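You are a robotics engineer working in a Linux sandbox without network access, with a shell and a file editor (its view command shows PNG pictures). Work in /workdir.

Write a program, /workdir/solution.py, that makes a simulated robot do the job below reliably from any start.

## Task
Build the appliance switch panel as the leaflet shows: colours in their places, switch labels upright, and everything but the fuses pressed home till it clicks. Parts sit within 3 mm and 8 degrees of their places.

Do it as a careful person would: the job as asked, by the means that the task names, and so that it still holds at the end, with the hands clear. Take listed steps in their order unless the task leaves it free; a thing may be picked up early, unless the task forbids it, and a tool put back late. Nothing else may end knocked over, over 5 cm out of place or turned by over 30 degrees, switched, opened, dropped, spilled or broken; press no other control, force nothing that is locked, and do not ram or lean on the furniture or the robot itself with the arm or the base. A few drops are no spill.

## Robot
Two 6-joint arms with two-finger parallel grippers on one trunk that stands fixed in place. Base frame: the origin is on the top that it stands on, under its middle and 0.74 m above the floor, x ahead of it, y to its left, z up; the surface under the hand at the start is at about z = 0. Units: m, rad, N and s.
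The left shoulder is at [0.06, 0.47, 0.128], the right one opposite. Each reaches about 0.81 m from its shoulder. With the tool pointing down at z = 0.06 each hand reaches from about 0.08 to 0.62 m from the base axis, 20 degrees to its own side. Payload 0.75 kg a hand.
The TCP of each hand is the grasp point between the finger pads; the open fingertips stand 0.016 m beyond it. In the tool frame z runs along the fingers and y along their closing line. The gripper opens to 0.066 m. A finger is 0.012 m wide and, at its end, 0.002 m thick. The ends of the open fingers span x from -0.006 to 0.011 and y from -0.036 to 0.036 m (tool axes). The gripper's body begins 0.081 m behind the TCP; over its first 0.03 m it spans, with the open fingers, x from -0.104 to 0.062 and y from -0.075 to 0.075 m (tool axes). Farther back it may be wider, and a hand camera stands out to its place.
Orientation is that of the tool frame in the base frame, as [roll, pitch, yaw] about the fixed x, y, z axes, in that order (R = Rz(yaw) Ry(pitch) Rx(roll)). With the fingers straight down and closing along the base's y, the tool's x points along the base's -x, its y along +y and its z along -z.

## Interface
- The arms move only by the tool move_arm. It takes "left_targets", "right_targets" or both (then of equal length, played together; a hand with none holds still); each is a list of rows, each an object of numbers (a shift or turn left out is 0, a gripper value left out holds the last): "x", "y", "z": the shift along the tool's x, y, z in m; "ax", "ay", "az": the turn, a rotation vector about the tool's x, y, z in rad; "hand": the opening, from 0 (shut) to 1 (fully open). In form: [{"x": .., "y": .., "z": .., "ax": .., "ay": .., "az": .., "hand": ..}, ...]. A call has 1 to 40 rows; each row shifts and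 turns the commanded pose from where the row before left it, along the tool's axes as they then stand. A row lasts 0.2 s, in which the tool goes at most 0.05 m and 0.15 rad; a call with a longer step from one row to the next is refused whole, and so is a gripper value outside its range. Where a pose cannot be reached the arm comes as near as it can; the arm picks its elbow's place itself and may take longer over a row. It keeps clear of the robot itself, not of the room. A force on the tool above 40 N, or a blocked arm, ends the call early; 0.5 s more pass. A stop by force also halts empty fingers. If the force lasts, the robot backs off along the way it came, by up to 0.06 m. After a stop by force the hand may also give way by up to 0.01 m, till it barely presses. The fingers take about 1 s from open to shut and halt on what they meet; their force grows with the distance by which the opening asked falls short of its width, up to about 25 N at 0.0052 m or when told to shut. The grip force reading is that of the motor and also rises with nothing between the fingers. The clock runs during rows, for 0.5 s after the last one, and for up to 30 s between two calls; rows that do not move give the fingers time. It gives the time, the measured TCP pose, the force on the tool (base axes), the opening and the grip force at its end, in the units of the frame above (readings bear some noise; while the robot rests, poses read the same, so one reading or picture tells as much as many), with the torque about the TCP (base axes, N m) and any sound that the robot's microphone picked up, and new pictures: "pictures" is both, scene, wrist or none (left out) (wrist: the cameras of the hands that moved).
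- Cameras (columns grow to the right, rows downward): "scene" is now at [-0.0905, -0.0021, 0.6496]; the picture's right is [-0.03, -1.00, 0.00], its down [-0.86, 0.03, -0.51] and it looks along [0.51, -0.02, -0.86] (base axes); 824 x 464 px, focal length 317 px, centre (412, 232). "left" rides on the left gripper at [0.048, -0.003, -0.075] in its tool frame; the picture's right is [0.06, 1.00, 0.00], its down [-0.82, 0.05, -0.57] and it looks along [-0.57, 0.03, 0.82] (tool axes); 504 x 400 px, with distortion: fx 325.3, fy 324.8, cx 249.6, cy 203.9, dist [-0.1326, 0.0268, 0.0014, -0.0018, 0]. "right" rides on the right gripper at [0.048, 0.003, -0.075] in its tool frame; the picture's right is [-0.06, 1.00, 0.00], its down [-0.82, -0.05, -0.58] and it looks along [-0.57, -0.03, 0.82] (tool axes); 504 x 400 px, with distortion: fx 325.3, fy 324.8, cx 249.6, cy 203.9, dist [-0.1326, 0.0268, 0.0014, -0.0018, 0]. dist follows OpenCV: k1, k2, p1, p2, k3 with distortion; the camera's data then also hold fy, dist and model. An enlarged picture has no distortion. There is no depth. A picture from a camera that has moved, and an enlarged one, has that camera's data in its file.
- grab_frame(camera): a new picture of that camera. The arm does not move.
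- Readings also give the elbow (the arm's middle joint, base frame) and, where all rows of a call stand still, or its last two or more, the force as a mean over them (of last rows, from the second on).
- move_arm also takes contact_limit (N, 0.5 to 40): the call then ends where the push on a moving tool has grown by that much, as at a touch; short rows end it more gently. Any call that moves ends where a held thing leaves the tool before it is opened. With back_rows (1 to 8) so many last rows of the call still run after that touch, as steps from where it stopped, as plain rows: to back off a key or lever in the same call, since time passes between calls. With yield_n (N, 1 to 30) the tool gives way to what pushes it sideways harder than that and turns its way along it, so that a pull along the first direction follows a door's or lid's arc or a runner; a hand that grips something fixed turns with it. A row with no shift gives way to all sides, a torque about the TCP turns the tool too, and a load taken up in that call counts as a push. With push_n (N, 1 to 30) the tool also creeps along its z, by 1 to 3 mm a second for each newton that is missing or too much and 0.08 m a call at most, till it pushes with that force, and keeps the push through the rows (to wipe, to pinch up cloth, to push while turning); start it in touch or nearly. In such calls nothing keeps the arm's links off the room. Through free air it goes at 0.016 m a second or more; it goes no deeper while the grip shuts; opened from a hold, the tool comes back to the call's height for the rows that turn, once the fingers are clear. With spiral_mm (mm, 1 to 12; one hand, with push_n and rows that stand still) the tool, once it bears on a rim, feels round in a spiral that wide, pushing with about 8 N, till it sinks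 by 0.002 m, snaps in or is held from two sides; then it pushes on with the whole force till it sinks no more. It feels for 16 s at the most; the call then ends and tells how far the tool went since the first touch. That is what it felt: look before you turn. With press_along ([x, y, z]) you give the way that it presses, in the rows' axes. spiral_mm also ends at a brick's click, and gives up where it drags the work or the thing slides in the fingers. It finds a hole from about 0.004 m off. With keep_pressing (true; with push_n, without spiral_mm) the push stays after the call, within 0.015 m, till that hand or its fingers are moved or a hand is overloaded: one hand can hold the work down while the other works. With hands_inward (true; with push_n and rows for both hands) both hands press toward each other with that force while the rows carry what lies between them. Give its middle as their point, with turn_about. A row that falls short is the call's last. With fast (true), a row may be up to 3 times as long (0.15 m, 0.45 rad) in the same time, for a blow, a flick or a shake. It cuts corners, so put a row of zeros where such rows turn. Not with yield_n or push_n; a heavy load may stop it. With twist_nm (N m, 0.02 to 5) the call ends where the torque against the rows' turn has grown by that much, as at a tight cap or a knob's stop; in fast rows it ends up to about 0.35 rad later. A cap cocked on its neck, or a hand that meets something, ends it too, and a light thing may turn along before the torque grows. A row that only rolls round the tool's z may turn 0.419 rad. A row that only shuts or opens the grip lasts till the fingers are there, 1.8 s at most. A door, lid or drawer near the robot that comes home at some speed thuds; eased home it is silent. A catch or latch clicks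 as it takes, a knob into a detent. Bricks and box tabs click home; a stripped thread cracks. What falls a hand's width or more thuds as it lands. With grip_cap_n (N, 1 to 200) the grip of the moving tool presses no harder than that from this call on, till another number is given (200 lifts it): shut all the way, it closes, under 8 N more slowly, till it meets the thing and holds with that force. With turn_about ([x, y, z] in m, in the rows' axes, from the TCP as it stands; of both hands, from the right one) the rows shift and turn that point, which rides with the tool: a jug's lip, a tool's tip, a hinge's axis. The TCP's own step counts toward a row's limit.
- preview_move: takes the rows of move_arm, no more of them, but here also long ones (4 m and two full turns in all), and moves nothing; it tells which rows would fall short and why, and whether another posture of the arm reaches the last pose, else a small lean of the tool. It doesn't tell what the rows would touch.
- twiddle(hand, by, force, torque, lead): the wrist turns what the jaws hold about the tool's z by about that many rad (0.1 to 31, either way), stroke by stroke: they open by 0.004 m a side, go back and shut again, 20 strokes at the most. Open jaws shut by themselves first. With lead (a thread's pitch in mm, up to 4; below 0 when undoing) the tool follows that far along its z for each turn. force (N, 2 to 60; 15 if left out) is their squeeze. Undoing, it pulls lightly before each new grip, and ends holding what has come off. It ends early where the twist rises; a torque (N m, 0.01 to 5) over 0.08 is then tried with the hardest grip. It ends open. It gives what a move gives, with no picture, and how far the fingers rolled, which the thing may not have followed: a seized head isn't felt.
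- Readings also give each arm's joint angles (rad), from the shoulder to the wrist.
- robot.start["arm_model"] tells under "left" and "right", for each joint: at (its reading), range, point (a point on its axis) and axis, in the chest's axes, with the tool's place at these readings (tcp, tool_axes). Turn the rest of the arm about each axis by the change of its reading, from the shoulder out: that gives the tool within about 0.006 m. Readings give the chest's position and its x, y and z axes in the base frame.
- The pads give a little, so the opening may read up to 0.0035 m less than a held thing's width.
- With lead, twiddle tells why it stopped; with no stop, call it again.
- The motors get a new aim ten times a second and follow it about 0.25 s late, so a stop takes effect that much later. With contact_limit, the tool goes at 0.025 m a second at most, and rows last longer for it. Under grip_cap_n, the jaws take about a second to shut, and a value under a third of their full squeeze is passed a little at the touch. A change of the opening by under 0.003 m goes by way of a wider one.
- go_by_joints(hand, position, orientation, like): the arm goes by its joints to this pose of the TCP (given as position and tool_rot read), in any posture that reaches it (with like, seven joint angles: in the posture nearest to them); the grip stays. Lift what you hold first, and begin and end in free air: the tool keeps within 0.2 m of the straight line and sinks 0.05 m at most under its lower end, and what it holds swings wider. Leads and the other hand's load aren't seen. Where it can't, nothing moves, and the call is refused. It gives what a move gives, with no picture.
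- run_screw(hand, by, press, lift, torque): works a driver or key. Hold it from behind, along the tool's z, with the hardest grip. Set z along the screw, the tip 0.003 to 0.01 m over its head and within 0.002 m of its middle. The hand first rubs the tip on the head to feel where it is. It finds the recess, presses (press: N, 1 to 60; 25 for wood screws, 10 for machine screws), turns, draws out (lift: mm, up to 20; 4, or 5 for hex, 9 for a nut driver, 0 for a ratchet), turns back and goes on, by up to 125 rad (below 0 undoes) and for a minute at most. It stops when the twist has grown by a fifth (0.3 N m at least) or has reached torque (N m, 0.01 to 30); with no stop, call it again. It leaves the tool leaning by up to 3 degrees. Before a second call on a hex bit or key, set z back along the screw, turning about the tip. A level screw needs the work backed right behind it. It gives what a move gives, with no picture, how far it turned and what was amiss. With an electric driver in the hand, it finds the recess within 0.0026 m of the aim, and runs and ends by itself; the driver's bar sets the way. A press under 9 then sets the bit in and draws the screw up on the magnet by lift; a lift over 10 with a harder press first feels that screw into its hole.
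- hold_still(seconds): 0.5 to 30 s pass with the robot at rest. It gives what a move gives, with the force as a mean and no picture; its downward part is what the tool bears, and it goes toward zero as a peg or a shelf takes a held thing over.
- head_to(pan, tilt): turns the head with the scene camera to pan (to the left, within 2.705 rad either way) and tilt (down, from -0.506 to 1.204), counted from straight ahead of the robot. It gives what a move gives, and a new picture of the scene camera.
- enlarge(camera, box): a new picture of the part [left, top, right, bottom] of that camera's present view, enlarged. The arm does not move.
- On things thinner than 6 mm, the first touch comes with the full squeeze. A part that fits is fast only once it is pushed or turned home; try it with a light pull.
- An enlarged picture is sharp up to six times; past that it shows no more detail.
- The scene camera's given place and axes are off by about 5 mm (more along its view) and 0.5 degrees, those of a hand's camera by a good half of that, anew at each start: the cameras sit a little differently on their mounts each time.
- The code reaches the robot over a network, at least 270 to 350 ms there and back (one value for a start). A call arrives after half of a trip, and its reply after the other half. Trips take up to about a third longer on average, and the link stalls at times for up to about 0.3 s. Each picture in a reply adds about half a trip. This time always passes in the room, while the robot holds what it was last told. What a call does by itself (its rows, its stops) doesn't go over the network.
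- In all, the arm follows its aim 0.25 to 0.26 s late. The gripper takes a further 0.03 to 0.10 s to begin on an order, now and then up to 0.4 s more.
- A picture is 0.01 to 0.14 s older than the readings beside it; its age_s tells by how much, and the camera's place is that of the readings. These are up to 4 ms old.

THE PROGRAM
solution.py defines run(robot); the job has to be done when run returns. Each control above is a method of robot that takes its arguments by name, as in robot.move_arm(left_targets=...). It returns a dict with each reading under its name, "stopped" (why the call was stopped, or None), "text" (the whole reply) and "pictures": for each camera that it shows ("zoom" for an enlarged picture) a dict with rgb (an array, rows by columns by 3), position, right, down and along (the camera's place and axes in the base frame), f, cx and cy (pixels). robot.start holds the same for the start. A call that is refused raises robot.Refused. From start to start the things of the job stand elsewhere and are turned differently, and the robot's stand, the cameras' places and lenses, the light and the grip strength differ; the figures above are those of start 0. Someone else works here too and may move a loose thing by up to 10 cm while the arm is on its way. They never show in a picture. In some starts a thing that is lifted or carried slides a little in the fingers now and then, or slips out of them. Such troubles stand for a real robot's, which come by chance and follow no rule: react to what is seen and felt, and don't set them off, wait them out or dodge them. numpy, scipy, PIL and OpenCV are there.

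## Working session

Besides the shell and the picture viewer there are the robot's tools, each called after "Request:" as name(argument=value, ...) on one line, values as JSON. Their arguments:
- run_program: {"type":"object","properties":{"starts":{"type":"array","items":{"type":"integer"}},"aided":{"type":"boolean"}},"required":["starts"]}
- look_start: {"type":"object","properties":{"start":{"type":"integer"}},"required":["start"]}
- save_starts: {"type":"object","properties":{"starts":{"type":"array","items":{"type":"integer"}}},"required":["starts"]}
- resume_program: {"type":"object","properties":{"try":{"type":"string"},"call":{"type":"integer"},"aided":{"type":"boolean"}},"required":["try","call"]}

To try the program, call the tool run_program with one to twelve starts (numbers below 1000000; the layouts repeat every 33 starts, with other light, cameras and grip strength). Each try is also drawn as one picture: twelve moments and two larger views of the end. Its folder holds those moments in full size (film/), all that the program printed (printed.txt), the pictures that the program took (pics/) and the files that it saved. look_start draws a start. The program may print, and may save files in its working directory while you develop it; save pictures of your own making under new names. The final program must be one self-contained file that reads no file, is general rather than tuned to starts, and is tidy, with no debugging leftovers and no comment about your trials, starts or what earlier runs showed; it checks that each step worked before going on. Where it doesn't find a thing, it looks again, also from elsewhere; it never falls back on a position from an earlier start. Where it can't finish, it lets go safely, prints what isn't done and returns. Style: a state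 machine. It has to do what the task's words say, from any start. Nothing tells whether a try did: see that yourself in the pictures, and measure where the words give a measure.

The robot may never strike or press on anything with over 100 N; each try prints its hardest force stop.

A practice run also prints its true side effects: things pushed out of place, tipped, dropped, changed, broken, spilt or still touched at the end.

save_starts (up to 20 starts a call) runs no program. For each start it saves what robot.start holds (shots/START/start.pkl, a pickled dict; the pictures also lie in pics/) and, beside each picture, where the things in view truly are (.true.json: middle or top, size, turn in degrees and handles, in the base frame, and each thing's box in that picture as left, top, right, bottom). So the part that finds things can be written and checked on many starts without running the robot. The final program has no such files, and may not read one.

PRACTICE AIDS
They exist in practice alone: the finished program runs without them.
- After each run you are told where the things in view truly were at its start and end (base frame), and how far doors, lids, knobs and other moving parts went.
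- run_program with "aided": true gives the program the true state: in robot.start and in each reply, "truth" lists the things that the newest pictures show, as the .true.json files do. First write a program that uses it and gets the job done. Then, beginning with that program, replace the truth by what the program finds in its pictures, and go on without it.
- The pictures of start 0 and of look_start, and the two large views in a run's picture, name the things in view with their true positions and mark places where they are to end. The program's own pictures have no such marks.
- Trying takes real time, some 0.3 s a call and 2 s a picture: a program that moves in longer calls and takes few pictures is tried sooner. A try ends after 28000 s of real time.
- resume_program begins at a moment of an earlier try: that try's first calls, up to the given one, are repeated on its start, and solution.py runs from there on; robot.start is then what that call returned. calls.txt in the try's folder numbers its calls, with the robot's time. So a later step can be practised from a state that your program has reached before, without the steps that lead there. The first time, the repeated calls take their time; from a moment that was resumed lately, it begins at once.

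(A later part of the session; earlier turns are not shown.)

```bash
cd /workdir; cat src/a_geom.py src/b_kin.py src/c_vision.py
```

```text
import copy
import math
from collections import Counter
from dataclasses import dataclass
from itertools import product

import cv2
import numpy as np
from scipy.spatial import ConvexHull
from scipy.spatial.transform import Rotation

MM = 0.001
DEG = math.pi / 180
EX, EY, EZ = np.eye(3)


# ---------------------------------------------------------------- poses

def turn(vector):
    return cv2.Rodrigues(np.asarray(vector, float))[0]


def turn_vector(rot):
    return Rotation.from_matrix(rot).as_rotvec()


def pose(at=(0, 0, 0), rot=None):
    out = np.eye(4)
    out[:3, 3] = at
    if rot is not None:
        out[:3, :3] = rot
    return out


def flat_pose(x, y, z=0.0, yaw=0.0):
    return pose((x, y, z), turn(EZ * yaw))


def inverse(frame):
    return pose(-frame[:3, :3].T @ frame[:3, 3], frame[:3, :3].T)


def carry(frame, points):
    return np.asarray(points) @ frame[:3, :3].T + frame[:3, 3]


def shifted(frame, by):
    return pose(frame[:3, 3] + by, frame[:3, :3])


def nudged(frame, step):
    """The frame shifted by step[:3] and turned about its origin by step[3:], in the outer axes."""
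    return pose(frame[:3, 3] + step[:3], turn(step[3:]) @ frame[:3, :3])


def gap(start, end):
    """The step that nudges start onto end."""
    return np.r_[end[:3, 3] - start[:3, 3], turn_vector(end[:3, :3] @ start[:3, :3].T)]


def heading(frame):
    return math.atan2(frame[1, 0], frame[0, 0])


def lean(frame):
    return math.acos(np.clip(frame[2, 2], -1, 1))


def wrap(angle):
    return (angle + math.pi) % (2 * math.pi) - math.pi


def norm(vector):
    return float(np.linalg.norm(vector))


def unit(vectors):
    return vectors / (np.linalg.norm(vectors, axis=-1, keepdims=True) + 1e-12)


# ---------------------------------------------------------------- arm geometry

UPPER, CRANK, FORE, HAND = 0.300, 0.060, 0.300, 0.200
DOWN = np.diag([-1.0, 1.0, -1.0])


def tool_rot(yaw, tilt=0.0):
    """Fingers down with the camera looking toward yaw; tilt swings the fingertips that way."""
    return turn(EZ * yaw) @ turn(-EY * tilt) @ DOWN


def links(shoulder, joints):
    """The tool's frame, and a point and the axis of each of the six joints."""
    frame, points, axes = pose(shoulder), [], []
    steps = ((0, 0, 0), (0, 0, 0), (CRANK, 0, UPPER), (0, 0, FORE), (0, 0, 0), (0, 0, 0))
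    for step, axis, angle in zip(steps, (EZ, EY, EY, EZ, EY, EZ), joints):
        frame = frame @ pose(step, turn(axis * angle))
        points.append(frame[:3, 3])
        axes.append(frame[:3, :3] @ axis)
    return frame @ pose(EZ * HAND), np.array(points), np.array(axes)


def jacobian(shoulder, joints, point=None):
    tool, points, axes = links(shoulder, joints)
    point = tool[:3, 3] if point is None else point
    return np.vstack([np.cross(axes, point - points).T, axes.T])


def solve_joints(shoulder, tool, roll=0.0, stretch=False):
    """The elbow-up joints for a tool frame, the last one nearest to roll. Out of reach: None, or stretched to it."""
    wrist = tool[:3, 3] - HAND * tool[:3, 2] - shoulder
    upper, span = math.hypot(UPPER, CRANK), norm(wrist)
    if not stretch and not 0.02 < span < upper + FORE:
        return None
    span = min(max(span, 0.02), upper + FORE - 1e-6)
    waist = math.atan2(wrist[1], wrist[0])
    slope = math.atan2(math.hypot(*wrist[:2]), wrist[2])
    lift = slope - math.acos((upper ** 2 + span ** 2 - FORE ** 2) / (2 * upper * span)) - math.atan2(CRANK, UPPER)
    fore = slope + math.acos((FORE ** 2 + span ** 2 - upper ** 2) / (2 * FORE * span))
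    rest = (turn(EZ * waist) @ turn(EY * fore)).T @ tool[:3, :3]
    last = math.atan2(rest[2, 1], -rest[2, 0])
    return np.array([waist, lift, fore - lift, math.atan2(rest[1, 2], rest[0, 2]),
                     math.acos(np.clip(rest[2, 2], -1, 1)), roll + wrap(last - roll)])


# ---------------------------------------------------------------- edge models

class Shape:
    """A rigid thing as edges that a camera can see and convex solids that hide edges. Built in mm."""

    def __init__(self, spacing):
        self.spacing = spacing
        self.rows = np.zeros((0, 16))
        self.walls = []
        self.solids = []
        self.corners = []

    def _add(self, points, along, face_a, face_b, bright, weight):
        n = len(points)
        parts = [np.broadcast_to(p, (n, 3)) for p in (np.asarray(points) * MM, along, face_a, face_b, bright)]
        self.rows = np.vstack([self.rows, np.column_stack(parts + [np.full(n, weight)])])

    def line(self, a, b, face_a, face_b, bright=(0, 0, 0), weight=1.0, count=None):
        """A straight edge between two faces; bright points to its brighter side where that is known."""
        a, b = np.array(a, float), np.array(b, float)
        n = count or max(2, round(norm(b - a) / self.spacing))
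        share = (np.arange(n) + 1.0) / (n + 1)
        self._add(a + share[:, None] * (b - a), unit(b - a), face_a, face_b, bright, weight)

    def rect(self, centre, size, faces=((0, 1), (0, 1)), bright=0, weight=1.0, rot=None):
        """A level rectangle between two faces, each given by the outward and upward part of its normal."""
        rot = np.eye(3) if rot is None else rot
        half = np.array([size[0], size[1], 0.0]) / 2
        for out, side in ((EX, EY), (-EX, EY), (EY, EX), (-EY, EX)):
            self.line(centre + rot @ ((out - side) * half), centre + rot @ ((out + side) * half),
                      *(rot @ (out * a + EZ * b) for a, b in faces), rot @ out * bright, weight)

    def ring(self, centre, diameter, faces=((0, 1), (0, 1)), bright=0, weight=1.0):
        n = max(12, round(math.pi * diameter / self.spacing))
        angle = (np.arange(n) + 0.5) * 2 * math.pi / n
        out = np.column_stack([np.cos(angle), np.sin(angle), np.zeros(n)])
        self._add(centre + out * diameter / 2, np.cross(EZ, out), *(out * a + EZ * b for a, b in faces),
                  out * bright, weight)

    def posts(self, size, low, high, weight=1.0, bevel=0.0):
        """The four upright edges of a box, each split in two by a bevel."""
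        for sx, sy in product((-1, 1), repeat=2):
            x, y, slant = sx * size[0] / 2, sy * size[1] / 2, unit(np.array([sx, sy, 0.0]))
            edges = [(x, y - sy * bevel, EX * sx, slant), (x - sx * bevel, y, slant, EY * sy)]
            for x, y, face_a, face_b in edges if bevel else [(x, y, EX * sx, EY * sy)]:
                self.line((x, y, low), (x, y, high), face_a, face_b, weight=weight)

    def wall(self, diameter, low, high, weight=1.0, at=(0, 0)):
        """The wall of an upright cylinder, whose outline depends on the viewpoint."""
        n = max(2, round((high - low) / self.spacing))
        heights = low + (np.arange(n) + 1.0) / (n + 1) * (high - low)
        self.walls.append((np.array([at[0], at[1], 0.0]) * MM, diameter / 2 * MM, heights * MM, weight))

    def tier(self, size, low, high, under=0.0, over=0.0, weight=1.0, at=(0, 0)):
        """A drum (size is its diameter) or a box with bevels at its foot and top; None leaves that end bare."""
        rim = self.ring if np.isscalar(size) else self.rect
        size, slant, levels = np.array(size, float), math.sqrt(0.5), []
        for z, bevel, up in ((low, under, -1), (high, over, 1)):
            if bevel:
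                rim((*at, z), size - 2 * bevel, ((0, up), (slant, slant * up)), weight=weight)
                rim((*at, z - up * bevel), size, ((1, 0), (slant, slant * up)), weight=weight)
            elif bevel is not None:
                rim((*at, z), size, ((0, up), (1, 0)), weight=weight)
            levels += [(z, size - 2 * (bevel or 0)), (z - up * (bevel or 0), size)]
        if size.ndim:
            self.posts(size, levels[1][0], levels[3][0], weight, min(over or under or 0, 0.5))
            outline = np.array(list(product((-0.5, 0.5), repeat=2)))
        else:
            self.wall(size, levels[1][0], levels[3][0], weight, at)
            outline = np.array([(math.cos(a), math.sin(a)) for a in np.arange(16) * math.pi / 8]) / 2
        self.solid([(*(point + at), z) for z, width in levels for point in outline * width])

    def solid(self, points):
        points = np.asarray(points, float) * MM
        self.solids.append(np.unique(ConvexHull(points).equations.round(7), axis=0))
        self.corners.append(points)

    def box(self, size, low, high, at=(0, 0)):
        self.solid([(at[0] + sx * size[0] / 2, at[1] + sy * size[1] / 2, z)
                    for sx, sy, z in product((-1, 1), (-1, 1), (low, high))])

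    def join(self, other, frame):
        """Takes in another upright shape at this frame."""
        rows = other.rows.copy()
        rows[:, :15] = (rows[:, :15].reshape(-1, 3) @ frame[:3, :3].T).reshape(-1, 15)
        rows[:, :3] += frame[:3, 3]
        self.rows = np.vstack([self.rows, rows])
        self.walls += [(carry(frame, at), *rest) for at, *rest in other.walls]
        self.solids += [planes @ inverse(frame) for planes in other.solids]
        self.corners += [carry(frame, points) for points in other.corners]
        return self

    def edges(self, eye):
        """Rows of point, direction, two faces, bright side and weight that face the eye."""
        sight = unit(eye - self.rows[:, :3])
        facing = np.sort([(sight * self.rows[:, 6:9]).sum(1), (sight * self.rows[:, 9:12]).sum(1)], axis=0)
        alike = (self.rows[:, 6:9] * self.rows[:, 9:12]).sum(1)
        rows = self.rows.copy()
        rows[(facing[0] > 0.1) & (alike > 0.5) & (alike < 0.9), 15] *= 0.25
        found = [rows[facing[1] > np.where(alike > 0.9, 0.12, 0.0)]]
        for at, radius, heights, weight in self.walls:
            away = norm((eye - at)[:2])
            if away < 1.2 * radius:
                continue
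            for sign in (-1, 1):
                angle = math.atan2(*(eye - at)[1::-1]) + sign * math.acos(radius / away)
                rows = np.zeros((len(heights), 16))
                rows[:, :3] = at + radius * np.array([math.cos(angle), math.sin(angle), 0]) + heights[:, None] * EZ
                rows[:, 3:6], rows[:, 15] = EZ, weight
                found.append(rows)
        return np.vstack(found)

    def hides(self, eye, points, margin):
        """Which of the points lie behind the solids, grown by margin, as seen from the eye."""
        return self.meets(eye, points - eye, margin) < 1

    def meets(self, eye, rays, margin=0.0):
        """At what share of its length each ray from the eye meets the solids, grown by margin; 1 if it doesn't."""
        first, ways = np.ones(len(rays)), unit(rays)
        for planes, corners in zip(self.solids, self.corners):
            middle = corners.mean(0)
            radius = np.linalg.norm(corners - middle, axis=1).max() + 2 * abs(margin)
            near = (ways @ (middle - eye)) ** 2 > norm(middle - eye) ** 2 - radius ** 2
            rate = rays[near] @ planes[:, :3].T
            rate[np.abs(rate) < 1e-12] = 1e-12
            reach = -(planes[:, :3] @ eye + planes[:, 3] - margin) / rate
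            enter = np.where(rate < 0, reach, 0).max(1)
            first[near] = np.minimum(first[near], np.where(enter < np.where(rate > 0, reach, 9).min(1), enter, 1))
        return first

    def distance(self, points, limit):
        """How far each point lies outside the solids, up to limit; too little near their edges, never too much."""
        out = np.full(len(points), limit)
        every = np.vstack(self.corners)
        close = np.flatnonzero(((points > every.min(0) - limit) & (points < every.max(0) + limit)).all(1))
        for planes, corners in zip(self.solids, self.corners) if len(close) else ():
            near = close[((points[close] > corners.min(0) - limit) & (points[close] < corners.max(0) + limit)).all(1)]
            out[near] = np.minimum(out[near], (points[near] @ planes[:, :3].T + planes[:, 3]).max(1))
        return out


class View:
    """A picture with its lens and the frame of its camera (x right, y down, z ahead)."""

    def __init__(self, picture, frame):
        self.rgb = np.ascontiguousarray(picture["rgb"])
        self.soft = cv2.GaussianBlur(self.rgb.astype(np.float32), (0, 0), 0.7)
        self.focal = np.array([picture["f"], picture.get("fy", picture["f"])], float)
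        self.centre = np.array([picture["cx"], picture["cy"]], float) - 0.5
        self.dist = np.array(picture["dist"], float) if picture.get("dist") is not None else np.zeros(5)
        self.size = np.array(self.rgb.shape[1::-1])
        self.frame = frame
        self._maps = None

    @property
    def eye(self):
        return self.frame[:3, 3]

    def crop(self, pixel, radius):
        """The part of this view round a pixel, and where its corner lies."""
        left, top = np.clip(np.round(pixel - radius), 0, self.size - 8).astype(int)
        right, bottom = np.clip(np.round(pixel + radius), (left + 8, top + 8), self.size).astype(int)
        part = copy.copy(self)
        part.rgb, part.soft = self.rgb[top:bottom, left:right], self.soft[top:bottom, left:right]
        part.centre, part.size, part._maps = self.centre - (left, top), np.array([right - left, bottom - top]), None
        return part, np.s_[top:bottom, left:right]

    def scale(self, point):
        """Pixels to the metre at a point."""
        return self.focal[0] / max((point - self.eye) @ self.frame[:3, 2], 0.02)

    def outline(self, things, grow=0):
        """A mask of the pixels that these pairs of shape and frame cover, grown by so many pixels."""
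        mask = np.zeros(self.size[::-1], np.uint8)
        for shape, frame in things:
            for corners in shape.corners:
                points = carry(frame, corners)
                depth = (points - self.eye) @ self.frame[:3, 2]
                if depth.max() > 0.02 and depth.min() < 0.02:
                    front, back = points[depth >= 0.02, None], points[depth < 0.02]
                    share = (depth[depth >= 0.02, None] - 0.02) / (depth[depth >= 0.02, None] - depth[depth < 0.02])
                    points = np.vstack([front[:, 0], (front + share[..., None] * (back - front)).reshape(-1, 3)])
                if depth.max() > 0.02:
                    hull = cv2.convexHull(np.round(self.project(points) * 8).astype(np.int32))
                    cv2.fillConvexPoly(mask, hull, 1, shift=3)
        return grown(mask, grow)

    def project(self, points):
        local = (np.atleast_2d(points) - self.eye) @ self.frame[:3, :3]
        x, y = np.clip(local[:, :2] / np.maximum(local[:, 2:], 1e-4), -4, 4).T
        k1, k2, p1, p2, _ = self.dist
        r2 = x * x + y * y
        radial = 1 + k1 * r2 + k2 * r2 * r2
        bent = np.column_stack([x * radial + 2 * p1 * x * y + p2 * (r2 + 2 * x * x),
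                                y * radial + p1 * (r2 + 2 * y * y) + 2 * p2 * x * y])
        return bent * self.focal + self.centre

    def rays(self, pixels):
        plain = (np.atleast_2d(pixels) - self.centre) / self.focal
        plain = cv2.undistortPoints(plain[:, None, :].astype(np.float64), np.eye(3), self.dist)[:, 0]
        return unit(np.column_stack([plain, np.ones(len(plain))])) @ self.frame[:3, :3].T

    def on_level(self, pixels, height):
        rays = self.rays(pixels)
        return self.eye + rays * (height - self.eye[2]) / np.minimum(rays[:, 2:], -1e-3)

    def inside(self, pixels, border=3):
        return ((pixels > border) & (pixels < self.size - 1 - border)).all(-1)

    def colours(self, pixels):
        pixels = np.asarray(pixels, np.float32)
        grid = pixels.reshape(len(pixels), -1, 2)
        out = cv2.remap(self.soft, grid[..., 0], grid[..., 1], cv2.INTER_LINEAR, borderMode=cv2.BORDER_REPLICATE)
        return out.reshape(pixels.shape[:-1] + (3,))

    def edge_maps(self):
        """How edge-like each pixel is across twelve directions: brightening, then either way."""
        if self._maps is None:
            gx, gy = (cv2.Sobel(self.soft, -1, *d, ksize=3, scale=1 / 8) for d in ((1, 0), (0, 1)))
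            floor = edge_floor(self.soft.mean(2))
            total = np.sqrt((gx * gx + gy * gy).mean(2)) + 1e-3
            rising, falling, either = [], [], []
            for angle in np.arange(12) * math.pi / 12:
                slope = gx * math.cos(angle) + gy * math.sin(angle)
                size = np.sqrt((slope * slope).mean(2))
                like = (size / total) ** 8 * size ** 2 / (size ** 2 + 2 * floor ** 2)
                up = slope.sum(2) > 0
                for maps, layer in ((rising, like * up), (falling, like * ~up), (either, like)):
                    maps.append(cv2.GaussianBlur(layer.astype(np.float32), (0, 0), 1.6))
            self._maps = np.array(rising + falling + either)
        return self._maps


def grown(mask, pixels):
    disc = cv2.getStructuringElement(cv2.MORPH_ELLIPSE, (2 * round(abs(pixels)) + 1,) * 2)
    return (cv2.dilate if pixels > 0 else cv2.erode)(mask.astype(np.uint8), disc).astype(bool)


def edge_floor(brightness):
    return 1.0 + 0.016 * brightness


class Trace:
    """The edge points of a shape that one view should show, and where the picture has edges near them."""

    def __init__(self, view, shape, frame, blockers=()):
        eye = carry(inverse(frame), view.eye)
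        rows = shape.edges(eye)
        rows = rows[~shape.hides(eye, rows[:, :3], -0.25 * MM)]
        points = carry(frame, rows[:, :3])
        keep = view.inside(view.project(points)) & ((points - view.eye) @ view.frame[:3, 2] > 0.02)
        for other, place, margin in blockers:
            back = inverse(place)
            keep[keep] = ~other.hides(carry(back, view.eye), carry(back, points[keep]), margin)
        self.view, self.rows = view, rows[keep]
        self.place(frame)

    def place(self, frame):
        view, rot = self.view, frame[:3, :3]
        self.points = carry(frame, self.rows[:, :3])
        self.pixels = view.project(self.points)
        run = view.project(self.points + self.rows[:, 3:6] @ rot.T * 1e-4) - self.pixels
        self.along = unit(run)
        self.across = self.along[:, ::-1] * (1, -1)
        side = view.project(self.points + self.rows[:, 12:15] @ rot.T * 1e-4) - self.pixels
        self.sign = np.sign((side * self.across).sum(1).round(9))
        self.weight = self.rows[:, 15]

    def measure(self, reach):
        """Offset to the likeliest edge within reach pixels of each point, and how clear that edge is."""
        steps = np.arange(-math.ceil(reach) - 2, math.ceil(reach) + 2.1, 0.5)
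        line = self.pixels[:, None] + steps[None, :, None] * self.across[:, None]
        profile = sum(self.view.colours(line + k * self.along[:, None]) for k in (-1.5, 0, 1.5)) / 3
        slope = profile[:, 2:] - profile[:, :-2]
        size = np.sqrt((slope * slope).mean(2))
        floor = edge_floor(profile[:, 1:-1].mean(2))
        left, mid, right = size[:, :-2], size[:, 1:-1], size[:, 2:]
        offset = steps[2:-2] + 0.25 * (left - right) / np.minimum(left - 2 * mid + right, -1e-6)
        clear = mid ** 2 / (mid ** 2 + 2 * floor[:, 1:-1] ** 2) * (mid >= left) * (mid > right)
        clear *= self.sign[:, None] * slope[:, 1:-1].sum(2) >= 0
        merit = clear * (mid + 1e-6) ** 0.3 * np.exp(-(steps[2:-2] / reach) ** 2) * (np.abs(offset) < reach + 0.5)
        best = (np.arange(len(merit)), merit.argmax(1))
        found = merit[best] > 0
        return offset[best] * found, clear[best] * found

    def slopes(self, pivot):
        """Pixels across each edge for a shift of the shape and a turn about the pivot."""
        view = self.view
        local = (self.points - view.eye) @ view.frame[:3, :3]
        side = self.across * view.focal / local[:, 2:]
        shift = np.column_stack([side, -(side * local[:, :2]).sum(1) / local[:, 2]]) @ view.frame[:3, :3].T
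        return np.hstack([shift, np.cross(self.points - pivot, shift)])


class Fit:
    """A fitted frame, the share of its expected edges that were found and what they tell about it."""

    def __init__(self, frame, share=0.0, count=0, told=None):
        self.frame, self.share, self.count = frame, share, count
        self.told = np.zeros((6, 6)) if told is None else told


def belief(shift, angle, axes=None):
    """The information matrix of a guess that is good to these spreads along and about the axes."""
    axes = np.kron(np.eye(2), np.eye(3) if axes is None else axes)
    spread = np.r_[np.broadcast_to(shift, 3), np.broadcast_to(angle, 3)]
    return axes @ np.diag(spread ** -2.0) @ axes.T


def refine(views, shape, frame, trust, guess=None, blockers=(), reaches=(5, 3, 2, 1.5)):
    """Moves the frame till the shape's edges lie on those of the views; trust ties it to the guess."""
    guess = frame if guess is None else guess
    fit = Fit(frame)
    for reach in reaches:
        traces = [t for t in (Trace(v, shape, frame, blockers) for v in views) if len(t.rows)]
        if not traces:
            return Fit(frame)
        for _ in range(3):
            slopes = np.vstack([t.slopes(frame[:3, 3]) for t in traces])
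            offset, clear = np.hstack([t.measure(reach) for t in traces])
            weight = np.hstack([t.weight for t in traces])
            step, pull = np.zeros(6), trust @ gap(frame, guess)
            for _ in range(4):
                miss = offset - slopes @ step
                scale = 0.3 * reach
                vote = weight * clear / (1 + (miss / scale) ** 2) ** 1.5 / (3 * scale) ** 2
                told = (slopes.T * vote) @ slopes
                step = np.linalg.solve(told + trust, (slopes.T * vote) @ offset + pull)
            frame = nudged(frame, step)
            for trace in traces:
                trace.place(frame)
        hit = np.minimum(1.5 * clear, 1) * np.exp(-(miss / 1.2) ** 2)
        fit = Fit(frame, float(hit @ weight / weight.sum()), len(weight), told)
    return fit


def slide(view, shape, frame, blockers, reach):
    """The best score of the shape's edges when slid up to reach pixels, and the frame swung there."""
    trace = Trace(view, shape, frame, blockers)
    if len(trace.rows) < 12:
        return 0.0, frame
    pick = np.linspace(0, len(trace.rows) - 1, min(len(trace.rows), 260)).astype(int)
    sign = trace.sign[pick]
    across = trace.across[pick] * np.where(sign < 0, -1, 1)[:, None]
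    layer = np.round(np.arctan2(across[:, 1], across[:, 0]) * 12 / math.pi).astype(int) % 24
    layer = np.where(sign == 0, 24 + layer % 12, layer)
    maps, reach = view.edge_maps(), int(reach)
    score = np.zeros((2 * reach + 1, 2 * reach + 1), np.float32)
    width, height = view.size
    for (u, v), k, weight in zip(np.round(trace.pixels[pick]).astype(int), layer, trace.weight[pick]):
        u0, v0 = max(u - reach, 0), max(v - reach, 0)
        u1, v1 = min(u + reach + 1, width), min(v + reach + 1, height)
        score[v0 - v + reach:v1 - v + reach, u0 - u + reach:u1 - u + reach] += weight * maps[k, v0:v1, u0:u1]
    dv, du = np.unravel_index(score.argmax(), score.shape)
    middle = trace.pixels.mean(0)
    before, after = view.rays([middle, middle + (du - reach, dv - reach)])
    swing = pose(view.eye) @ pose(rot=turn(np.cross(before, after))) @ pose(-view.eye)
    return float(score.max() / trace.weight[pick].sum()), swing @ frame


def search(views, shape, guess, trust, reach, blockers=(), rolls=(0,), depths=(0,), starts=None, keep=3):
    """Finds the shape near the guess: slides it over the first view, then refines the best places."""
    view, tried = views[0], []
    for start, roll, depth in product(starts or [guess], rolls, depths):
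        sight = unit(start[:3, 3] - view.eye)
        tried.append(slide(view, shape, nudged(start, np.r_[sight * depth, sight * roll]), blockers, reach))
    tried.sort(key=lambda t: -t[0])
    fits = [refine(views, shape, frame, trust, guess, blockers) for _, frame in tried[:keep]]
    return max(fits, key=lambda f: f.share)




def likeness(view, shape, frame, blockers):
    """The shape as this view shows it: with just the edges that are plain there, and with the print on its faces."""
    trace, back = Trace(view, shape, frame, blockers), inverse(frame)
    inner = grown(view.outline([(shape, frame)]), -3) & ~view.outline([blocker[:2] for blocker in blockers[:1]], 5)
    for u, v in np.round(trace.pixels).astype(int):
        inner[max(v - 3, 0):v + 4, max(u - 3, 0):u + 4] = False
    grey = view.soft.mean(2)
    v, u = np.nonzero(cv2.Canny(grey.astype(np.uint8), 25, 50, L2gradient=True) * inner)
    pick = np.unique(np.linspace(0, len(u) - 1, min(len(u) // 2, len(trace.rows) // 2)).astype(int))
    pixels = np.column_stack([u, v])[pick].astype(float)
    rows = np.zeros((len(pixels), 16))
    if len(pixels):
        slope = np.column_stack([cv2.Sobel(grey, -1, *way)[v[pick], u[pick]] for way in ((1, 0), (0, 1))])
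        eye, rays = carry(back, view.eye), view.rays(pixels) @ frame[:3, :3]
        rows[:, :3] = eye + rays * shape.meets(eye, rays)[:, None]
        rows[:, 12:15] = unit(view.rays(pixels + unit(slope)) @ frame[:3, :3] - rays)
        rows[:, 3:6], rows[:, 15] = np.cross(rays, rows[:, 12:15]), 1.0
    like = copy.copy(shape)
    like.walls, like.rows = [], np.vstack([trace.rows, rows[np.linalg.norm(rows[:, :3], axis=1) < 0.2]])
    like.rows[:, 6:9] = like.rows[:, 9:12] = unit(carry(back, view.eye) - like.rows[:, :3])
    trace = Trace(view, like, frame, blockers)
    offset, clear = trace.measure(1.5)
    depth = np.linalg.norm(trace.points - view.eye, axis=1, keepdims=True)
    trace.rows[:, :3] = carry(back, view.eye + view.rays(trace.pixels + offset[:, None] * trace.across) * depth)
    like.rows = trace.rows[clear > 0.6]
    return like
```

```bash
cd /workdir; cat src/e_kinds.py src/f_finder.py src/i_plan.py
```

```text
# ---------------------------------------------------------------- the parts and the order of work

@dataclass(eq=False)
class Kind:
    """A kind of part and how it is handled. Lengths in mm; heights from the part's underside."""

    name: str
    shape: Shape
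    period: float   # the turn about its axis after which it looks the same; 0 if it is round
    home: float     # the height of its underside over the deck when it is home
    way_in: tuple   # how far above home it first meets the panel, enters its fit and is let go
    hold: float     # the height at which the fingers take it
    floor: float    # the lowest that the fingertips may come beside it
    widths: tuple   # its widths there along x and y
    ledges: tuple   # the height at which it is pressed home and the opening for that; then the same under a cover
    tender: bool = False  # whether it goes in where a slight push sideways frees a catch

    def __post_init__(self):
        self.entry, self.mouth, self.loose = np.array(self.way_in) * MM
        self.corners = np.vstack(self.shape.corners)
        self.size = np.ptp(self.corners, axis=0)
        self.centre = EZ * self.size[2] / 2
        self.long = self.size[1] > 0.1
        self.berth = 0.175 + norm(self.size[:2]) / 2 if self.long else 0.0

    def alike(self):
        """The kinds that it may be mistaken for, itself included."""
        return next((kinds for kinds in (YOKES, COVERS) if self in kinds), [self])

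    def turns(self, step):
        """The yaws at which it looks different."""
        return np.arange(0, self.period - 1e-6, step) if self.period else np.zeros(1)

    def twins(self):
        """Turns about its axis that change nothing."""
        return [flat_pose(0, 0, 0, yaw) for yaw in np.arange(0, 2 * math.pi - 1e-6, self.period or 15 * DEG)]


YOKES = [Kind(name + " yoke", yoke_shape(name == "fuse"), 2 * math.pi, 0, (11, 11, 6), 4.5, 0, (46, None), ((8, 38),))
         for name in ("switch", "fuse")]
COVERS = [Kind(name + " cover", cover_shape(name == "fuse"), math.pi, 0.5, (17, 10.5, 6), 8, 3, (52, None), ((13, 43),))
          for name in ("switch", "fuse")]
SWITCH = Kind("switch", switch_shape(), 2 * math.pi, -14, (22, 22, 14), 32, 27.3, (32.2, 22.1), ((24, 33.8), (35, 28.4)))
BARREL = Kind("barrel", barrel_shape(), 0, -14, (22, 22, 15), 32, 27.3, (21, None), ((24, 22.6), (36, 17.2)))
FUSE = Kind("fuse", fuse_shape(), 0, 1, (26, 26, 18), 31, 25, (10, None), ((38, 3),), True)
CAP = Kind("cap", cap_shape(), 0, 22, (19, 5.5, 3.8), 13, 7, (22, None), ((20, 13),), True)

CIRCUITS = ("orange", "blue", "green", "yellow")
RATINGS = ("brown", "black", "brown", "red")


@dataclass(eq=False)
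class Step:
    """One part of the panel: its kind, its colour and its place on the deck in mm."""

    kind: Kind
    colour: str
    x: float
    y: float = 0.0

    def __post_init__(self):
        self.slot = pose(np.array([self.x, self.y, self.kind.home]) * MM)
        self.place = (self.x, self.y)

    def __str__(self):
        place = "" if self.kind.long else " for place %d" % (SLOTS.index(self.y) + 1)
        return "%s %s%s" % (self.colour, self.kind.name, place)


def leaflet_stages():
    """The leaflet's stages in their order; within a stage the order is free."""
    def row(kind, colours, x):
        return [Step(kind, colour, x, y) for colour, y in zip(colours, SLOTS)]

    def pair(kinds, colour):
        return [Step(kind, colour, x) for kind, x in zip(kinds, (-ROW, ROW))]

    return [pair(YOKES, "grey"), row(SWITCH, CIRCUITS, -ROW), row(BARREL, CIRCUITS, ROW), pair(COVERS, "white"),
            row(FUSE, RATINGS, ROW), sorted(row(CAP, ["black"] * 4, ROW), key=lambda step: -abs(step.y))]


def panel_shape(steps):
    """The housing with these steps' parts in their places."""
    shape = housing_shape()
    for step in steps:
        shape.join(step.kind.shape, step.slot)
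    return shape


@dataclass(eq=False)
class Part:
    """A loose part where it was last seen."""

    kind: Kind
    colour: str
    frame: np.ndarray
    score: float = 0.0

    def middle(self):
        return carry(self.frame, self.kind.centre)
# ---------------------------------------------------------------- finding loose parts in a picture

TINTS = {"table": (0, 0), "plain": (-0.19, 0.28), "blue": (-0.61, 0.73), "green": (-0.85, -0.27),
         "yellow": (0.0, -1.0), "orange": (0.58, -0.58), "red": (0.9, 0.07), "brown": (0.19, -0.1)}
TINT = {name: index for index, name in enumerate(TINTS)}
BENCH = np.array([(-0.03, -0.70), (0.76, 0.58)])
GOOD = 0.6


def on_bench(points):
    return ((points[..., :2] > BENCH[0]) & (points[..., :2] < BENCH[1])).all(-1)


def rest_poses(kind, fallen):
    """The ways in which a part may lie with its middle over the origin."""
    if fallen:
        return []
    return [np.eye(4)] + ([pose(EZ * RACK_TOP * MM)] if kind in YOKES else [])


class Finder:
    """Finds parts in one view by their colour against the table's, and by their edges."""

    def __init__(self, view, fixtures, hiding=()):
        self.view, self.blockers = view, [(shape, frame, 1 * MM) for shape, frame in hiding]
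        width, height = view.size
        grid = np.mgrid[0:height + 8:8, 0:width + 8:8][::-1].transpose(1, 2, 0)
        bench = on_bench(view.on_level(grid.reshape(-1, 2), 0.0)).reshape(grid.shape[:2])
        self.hidden = view.outline(hiding, 2)
        self.free = bench.repeat(8, 0).repeat(8, 1)[:height, :width] & ~view.outline(fixtures, 3) & ~grown(self.hidden, 1)
        logs = np.log(view.soft + 6)
        sample = logs[::3, ::3][self.free[::3, ::3]] if self.free[::3, ::3].sum() > 300 else logs.reshape(-1, 3)
        self.light = logs[..., 1] - np.median(sample[:, 1])
        self.chroma = logs[..., ::2] - logs[..., 1:2] - np.median(sample[:, ::2] - sample[:, 1:2], axis=0)
        self.tint = np.argmin([((self.chroma - np.float32(tint)) ** 2).sum(2) for tint in TINTS.values()], axis=0)
        self.tint[(self.tint == TINT["table"]) & (self.light < -1.1)] = TINT["plain"]
        self.tint[(self.tint == TINT["brown"]) & (self.light > -0.15)] = TINT["table"]

    def shows(self, pixels, point):
        """Which of these pixels look as far as the point without meeting anything known."""
        eye, shown = self.view.eye, ~self.hidden[pixels[:, 1], pixels[:, 0]]
        if not shown.all():
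            ends = eye + self.view.rays(pixels[~shown]) * norm(point - eye)
            shown[~shown] = ~np.any([shape.hides(carry(inverse(frame), eye), carry(inverse(frame), ends), margin)
                                     for shape, frame, margin in self.blockers], axis=0)
        return shown

    def visible(self, part):
        """The share of a part that this view should show."""
        points = carry(part.frame, part.kind.corners)
        pixels = self.view.project(points)
        inside = self.view.inside(pixels) & ((points - self.view.eye) @ self.view.frame[:3, 2] > 0.02)
        return self.shows(pixels[inside].astype(int), part.middle()).sum() / len(points)

    def fuse_colour(self, frame):
        axis = carry(frame, np.outer(np.linspace(10, 27, 18) * MM, EZ))
        sight = unit(self.view.eye - axis[0])
        facing = unit(sight - frame[:3, 2] * (sight @ frame[:3, 2]))
        side = np.cross(frame[:3, 2], facing)
        pixels = self.view.project(np.vstack([axis + (4.5 * facing + k * side) * MM for k in (-2, 0, 2)]))
        spots = np.round(pixels[self.view.inside(pixels)]).astype(int)
        u, v = spots[self.shows(spots, axis[9])].T
        if len(u) < 9 or norm(pixels[17] - pixels[0]) < 7:
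            return None
        darker = self.light[v, u] <= np.percentile(self.light[v, u], 60)
        red = np.median(self.chroma[v, u, 0][darker])
        return "red" if red > 0.45 else "brown" if red > 0.12 else "black" if red < 0.07 else None

    def judge(self, kind, colour, fit, view, window):
        """A part for this fit, scored by its edges and by how well its colour fills its outline."""
        inside = view.outline([(kind.shape, fit.frame)])
        core, halo = grown(inside, -1), grown(inside, 4) & ~grown(inside, 2) & self.free[window]
        core[core] = self.shows(np.argwhere(core)[:, ::-1] + (window[1].start, window[0].start), carry(fit.frame, kind.centre))
        if core.sum() < 12 or fit.count < 12:
            return Part(kind, colour, fit.frame)
        match, light = self.tint[window] == TINT.get(colour, TINT["plain"]), self.light[window]
        if kind is FUSE:
            match = (self.tint[window] == TINT["plain"]) & (light > -0.5)
        elif kind is CAP:
            match = match & (light < -0.2)
        elif kind.long:
            match = match & ((light > 0.15) == (kind in COVERS))
        wanted = 0.15 if kind is FUSE else 0.45 if kind.long else 0.7
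        fill, spill = min(match[core].mean() / wanted, 1), match[halo].sum() / (halo.sum() + 10)
        colour = self.fuse_colour(fit.frame) if kind is FUSE else colour
        return Part(kind, colour, fit.frame, fit.share * fill * (1 - 0.7 * spill))

    def fit(self, kind, colour, starts, reach, lift=1 * MM, tip=0.3 * DEG):
        """The best part near these frames; reach, lift and tip tell how far off they may be."""
        middle = carry(starts[0], kind.centre)
        scale = self.view.scale(middle)
        view, window = self.view.crop(self.view.project(middle)[0], (norm(kind.size) * 0.7 + reach) * scale + 12)
        tried = sorted(((*slide(view, kind.shape, start, self.blockers, max(reach * scale, 4)), start)
                        for start in starts), key=lambda t: -t[0])
        parts = []
        for _, slid, start in tried[:3]:
            middle = carry(start, kind.centre)
            frame = shifted(start, view.on_level(view.project(carry(slid, kind.centre)), middle[2])[0] - middle)
            fit = refine([view], kind.shape, frame, belief((0.02, 0.02, lift), (tip, tip, 10 * DEG)), None, self.blockers)
            parts.append(self.judge(kind, colour, fit, view, window))
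        return max(parts, key=lambda part: part.score)

    def claim(self, part):
        self.free &= ~self.view.outline([(part.kind.shape, part.frame)], 3)

    def blobs(self):
        """Patches that aren't table and aren't accounted for, the largest first: area, tint and pixels."""
        found = []
        for name in list(TINTS)[1:]:
            mask = grown(grown((self.tint == TINT[name]) & self.free, -1), 1)
            count, labels, stats, middles = cv2.connectedComponentsWithStats(mask.astype(np.uint8))
            for k in range(1, count):
                left, top, width, height, size = stats[k]
                area = size / self.view.scale(self.view.on_level(middles[k], 0.02)[0]) ** 2 / MM ** 2
                if area > 25:
                    rows, columns = np.nonzero(labels[top:top + height, left:left + width] == k)
                    found.append((area, name, np.column_stack([columns + left, rows + top])))
        return sorted(found, key=lambda blob: -blob[0])

    def clutter(self):
        """Blocks that stand for the larger blobs which no part explains."""
        blocks = []
        for area, tint, pixels in self.blobs():
            if area > 250 and tint != "brown":
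                height = min(1.1 * math.sqrt(area), 70)
                middle, size, yaw = cv2.minAreaRect(np.float32(self.view.on_level(pixels, height / 2 * MM)[:, :2] / MM))
                if min(size) > 9:
                    blocks.append((block_shape(size, 0, height), flat_pose(*np.array(middle) * MM, 0, yaw * DEG)))
        return blocks

    def explain(self, area, tint, pixels, wanted, fallen):
        """The best of the wanted parts for a blob."""
        if tint in CIRCUITS:
            options = [(SWITCH, tint), (BARREL, tint)] if area > 150 else []
        else:
            options = [(FUSE, None)] if area < 1200 else []
            options += [(CAP, "black")] if 100 < area < 3000 and tint == "plain" else []
            options += [(kind, "grey" if kind in YOKES else "white") for kind in YOKES + COVERS
                        if 1500 < area < 25000 and tint == "plain"]
        parts = []
        for kind, colour in options:
            if not any(count > 0 and k in kind.alike() and colour in (c, None) for (k, c), count in wanted.items()):
                continue
            for rest in rest_poses(kind, fallen):
                spots = self.view.on_level(pixels, carry(rest, kind.centre)[2])
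                x, y, _ = spots.mean(0)
                reach = np.ptp(spots, axis=0).max() * 0.25 + (16 if kind is FUSE else 6) * MM
                yaws = kind.turns(5 * DEG if kind.long else 15 * DEG) if lean(rest) < 0.1 else np.arange(24) * 15 * DEG
                parts.append(self.fit(kind, colour, [flat_pose(x, y, 0, yaw) @ rest for yaw in yaws], reach))
        return max(parts, key=lambda part: part.score, default=None)

    def find(self, known, wanted):
        """The known parts that are still there or out of view, and those of the wanted that are new."""
        parts = []
        for part in known:
            visible = self.visible(part)
            seen = self.fit(part.kind, part.colour, [part.frame], 8 * MM) if visible > 0.3 else None
            if seen and seen.score > GOOD - 0.1 and visible > 0.7:
                part.frame, part.colour = seen.frame, part.colour or seen.colour
            elif visible > 0.7:
                continue
            parts.append(part)
            self.claim(part)
        wanted = wanted - Counter((part.kind, part.colour) for part in parts)
        for fallen in (False, False, True):
            for area, tint, pixels in self.blobs():
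                if self.free[pixels[:, 1], pixels[:, 0]].mean() > 0.9:
                    part = self.explain(area, tint, pixels, wanted, fallen)
                    if part and part.score > GOOD and all(norm(part.middle() - p.middle()) > 9 * MM for p in parts):
                        parts.append(part)
                        wanted[part.kind, part.colour] -= 1
                        self.claim(part)
        return parts
# ---------------------------------------------------------------- choosing arm and grip

TILTS = np.arange(-30, 56, 5) * DEG
RISE = 45 * MM
OVER_HOME = 4 * MM
RELAY_COST = 3.0
BENCH_BEND, PANEL_BEND = 0.62, 0.85


@dataclass(eq=False)
class Grip:
    """A way to hold a part: the tool's frame in the part's, the width there and what speaks against it."""

    tool: np.ndarray
    width: float
    cost: float


@dataclass(eq=False)
class Move:
    """One lift of a part from its frame to a goal, which is a step's slot or else a spot on the bench."""

    arm: Arm
    part: Part
    grip: Grip
    frame: np.ndarray
    opening: float
    goal: np.ndarray
    step: Step
    cost: float


def grips(kind):
    """The grips from above; round parts are turned by their twins."""
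    found = []
    for side, width in enumerate(kind.widths):
        yaws = () if width is None else (90, -90) if kind.period > math.pi else (90,)
        for yaw, tilt in product(yaws, TILTS):
            rot = tool_rot((yaw - 90 * side) * DEG, tilt)
            depth = (kind.hold - kind.floor - 5 * abs(math.sin(tilt))) / math.cos(tilt)
            tool = pose(EZ * kind.hold * MM - rot @ (TIP - EZ * depth * MM), rot)
            found.append(Grip(tool, width * MM, ((tilt / DEG - 5) / 24) ** 2))
    return found


def press_frame(spot, rot):
    """The tool frame, turned by rot, at which the lowest corners of the fingertips lie round the spot."""
    return pose(spot - rot @ (TIP - EX * np.clip(rot[2, 0] * 30, -5, 5) * MM), rot)


def strain(arm, tool, bent):
    """What speaks against a tool frame for this arm: being folded up, or stretched out near the least elbow angle."""
    joints = joints_for(arm, tool)
    if joints is None or joints[2] < bent or joints_for(arm, shifted(tool, EZ * RISE)) is None:
        return math.inf
    return (max(0, bent + 0.4 - joints[2]) / 0.3) ** 2 + (max(0, joints[2] - 2.5) / 0.4) ** 2 + 0.05 * joints[5] ** 2


def pose_costs(arm, tools, openings, things, bent):
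    """For each tool frame its cost with the best of the openings, and that opening."""
    costs = np.array([strain(arm, tool, bent) for tool in tools])
    chosen, able = np.zeros(len(tools)), np.flatnonzero(np.isfinite(costs))
    if len(able):
        tightness = []
        for rank, opening in enumerate(openings):
            fingers, body = hand_room(np.array(tools)[able], opening, things, (0, RISE / 2))
            tight = 0.5 * rank + (np.maximum(0, 6 * MM - fingers) / (3 * MM)) ** 2 + ((30 * MM - body) / (15 * MM)) ** 2
            tightness.append(np.where((fingers > 1.5 * MM) & (body > 6 * MM), tight, math.inf))
        costs[able] += np.min(tightness, axis=0)
        chosen[able] = np.array(openings)[np.argmin(tightness, axis=0)]
    return costs, chosen


class Planner:
    """Finds the cheapest way for a part into its slot, if need be by way of a spot on the bench."""

    def __init__(self, station):
        self.station, self.refused = station, []
        self.grips = {}

    def options(self, kind, frame, things, rooms, bent, ways):
        """For each arm and grip at this frame of a part: the cost, the twin of the frame to use and the opening."""
        ways = ways or self.grips.setdefault(kind, grips(kind))
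        twins, table = np.array([frame @ twin for twin in kind.twins()]), {}
        for arm, width in product(self.station.arms, {grip.width for grip in ways}):
            alike = [grip for grip in ways if grip.width == width]
            tools = [twin @ grip.tool for grip in alike for twin in twins]
            costs, openings = pose_costs(arm, tools, [min(width + room, OPEN) for room in rooms], things, bent)
            for side, tool, penalty in self.refused:
                if side == arm.side:
                    costs += penalty * (np.abs(np.array(tools) - tool)[:, :3] < (0.3, 0.3, 0.3, 0.02)).all((1, 2))
            for grip, row, opening in zip(alike, costs.reshape(len(alike), -1), openings.reshape(len(alike), -1)):
                if np.isfinite(row.min()):
                    table[arm, grip] = (row.min(), twins[row.argmin()], opening[row.argmin()])
        return table

    def refuse(self, arm, tool, penalty=math.inf):
        """Speaks against tool frames like this one from now on."""
        self.refused.append((arm.side, tool, min(penalty, 1e3)))

    def bench_options(self, part, frame, ways=None):
        return self.options(part.kind, frame, self.station.obstacles(part), (15 * MM, 8 * MM), BENCH_BEND, ways)

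    def slot_options(self, step, things, room=4 * MM):
        frame = shifted(self.station.housing() @ step.slot, EZ * OVER_HOME)
        table = self.options(step.kind, frame, things, (room,), PANEL_BEND, None)
        return {key: value for key, value in table.items() if key[1].width == step.kind.widths[0] * MM}

    def revisit(self, step, built):
        """A move that only takes the hand back to a part in the panel, or None."""
        station = self.station
        rest = panel_shape([other for other in built if other.place != step.place])
        things = [(rest if shape is station.panel else shape, frame) for shape, frame in station.obstacles()]
        moves = [Move(arm, Part(step.kind, step.colour, goal), grip, goal, opening, goal, step, cost + grip.cost)
                 for (arm, grip), (cost, goal, opening) in self.slot_options(step, things, 8 * MM).items()]
        return min(moves, key=lambda move: move.cost, default=None)

    def upright(self, spot, opening):
        """The arm and the turn of its tool that come down on a spot most squarely, or None."""
        ways, things = [], self.station.obstacles()
        for arm, tilt in product(self.station.arms, range(0, 41, 2)):
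            x, y, _ = spot - arm.shoulder
            tool = press_frame(spot, tool_rot(math.atan2(y, x), tilt * DEG))
            joints = joints_for(arm, tool)
            if joints is not None and joints[2] > 0.9 and joints_for(arm, shifted(tool, EZ * 25 * MM)) is not None:
                if hand_room(tool, opening, things)[1][0] > 8 * MM:
                    ways.append((tilt - 3 * min(joints[2], 1.4), arm, tool[:3, :3]))
        return min(ways, key=lambda way: way[0])[1:] if ways else None

    def spots(self, part):
        """Free frames for the part on the bench between the arms."""
        grid = np.array([(x, y, 4 * MM) for x in np.arange(0.1, 0.56, 0.015) for y in np.arange(-0.36, 0.37, 0.015)])
        things = self.station.obstacles(part)
        room = np.min([shape.distance(carry(inverse(frame), grid), 0.09) for shape, frame in things], axis=0)
        far = np.max([np.linalg.norm((grid - arm.shoulder)[:, :2], axis=1) for arm in self.station.arms], axis=0)
        merit = np.where(room > min(part.kind.size[:2]) / 2 + 18 * MM, 2 * room - np.maximum(far, 0.55), -math.inf)
        outline = part.kind.corners[:, None] + np.linspace(0, 1, 9)[:, None] * (part.kind.corners * (0, -2, 0))[:, None]
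        for _ in range(6):
            if np.isfinite(merit.max()):
                x, y, _ = best = grid[merit.argmax()]
                merit[np.linalg.norm(grid - best, axis=1) < 0.07] = -math.inf
                frames = [flat_pose(x, y, 0, yaw) for yaw in part.kind.turns(30 * DEG)]
                yield from (frame for frame in frames if all(
                    shape.distance(carry(inverse(place) @ frame, outline.reshape(-1, 3)), 0.02).min() > 12 * MM
                    for shape, place in things))

    def plan(self, part, step):
        """The first move of the cheapest way, or None."""
        def best(sources, targets, goal_step=None, extra=0.0):
            moves = [Move(arm, part, grip, *sources[arm, grip][1:], targets[arm, grip][1], goal_step,
                          grip.cost + sources[arm, grip][0] + targets[arm, grip][0] + extra)
                     for arm, grip in sources if (arm, grip) in targets]
            return min(moves, key=lambda move: move.cost, default=None)

        here, there = self.bench_options(part, part.frame), self.slot_options(step, self.station.obstacles())
        chosen = best(here, there, step)
        if not here or not there:
            return None
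        least = sum(min(cost + key[1].cost for key, (cost, _, _) in table.items()) for table in (here, there))
        for frame in self.spots(part):
            if chosen and chosen.cost < least + RELAY_COST + 0.7:
                break
            between = self.bench_options(part, frame)
            second = best(between, there)
            first = best(here, between, None, second.cost + RELAY_COST) if second else None
            if first and (chosen is None or first.cost < chosen.cost):
                chosen = first
        return chosen if chosen and chosen.cost < 1e3 else None

    def aside(self, move, held):
        """The best frame on the bench for setting down the part as it now sits in the hand, or None."""
        grip, options = Grip(inverse(held), move.grip.width, 0.0), []
        for frame in self.spots(move.part):
            cost, twin, _ = self.bench_options(move.part, frame, [grip]).get((move.arm, grip), (math.inf, None, None))
            options.append((cost + 0.05 * len(options), twin))
        return min(options, key=lambda option: option[0], default=(0, None))[1]

    def lookout(self, spot):
        """An arm and a tool frame from which its camera sees a spot on the bench, or None."""
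        station, ways = self.station, []
        around = carry(inverse(station.housing()), spot + np.array(list(product((-0.015, 0.02), (-0.04, 0.04), (0.005,)))))
        for arm, yaw, tilt in product(station.arms, np.arange(0, 360, 30) * DEG, (-25 * DEG, -10 * DEG, 10 * DEG, 30 * DEG)):
            tool = viewpoint(arm, spot, yaw, tilt, 0.26, 20 * DEG)
            joints = joints_for(arm, tool)
            if joints is not None and tool[2, 3] > 0.1:
                eye = carry(inverse(station.housing()), (tool @ arm.mount)[:3, 3])
                cost = 5 * station.panel.hides(eye, around, 0).mean() + abs(tilt) + abs(joints[2] - 1.7) + 0.2 * abs(joints[5])
                ways.append((cost, arm, tool))
        for _, arm, tool in sorted(ways, key=lambda way: way[0]):
            if min(room[0] for room in hand_room(tool, OPEN, station.obstacles())) > 20 * MM:
                return arm, tool
        return None
```

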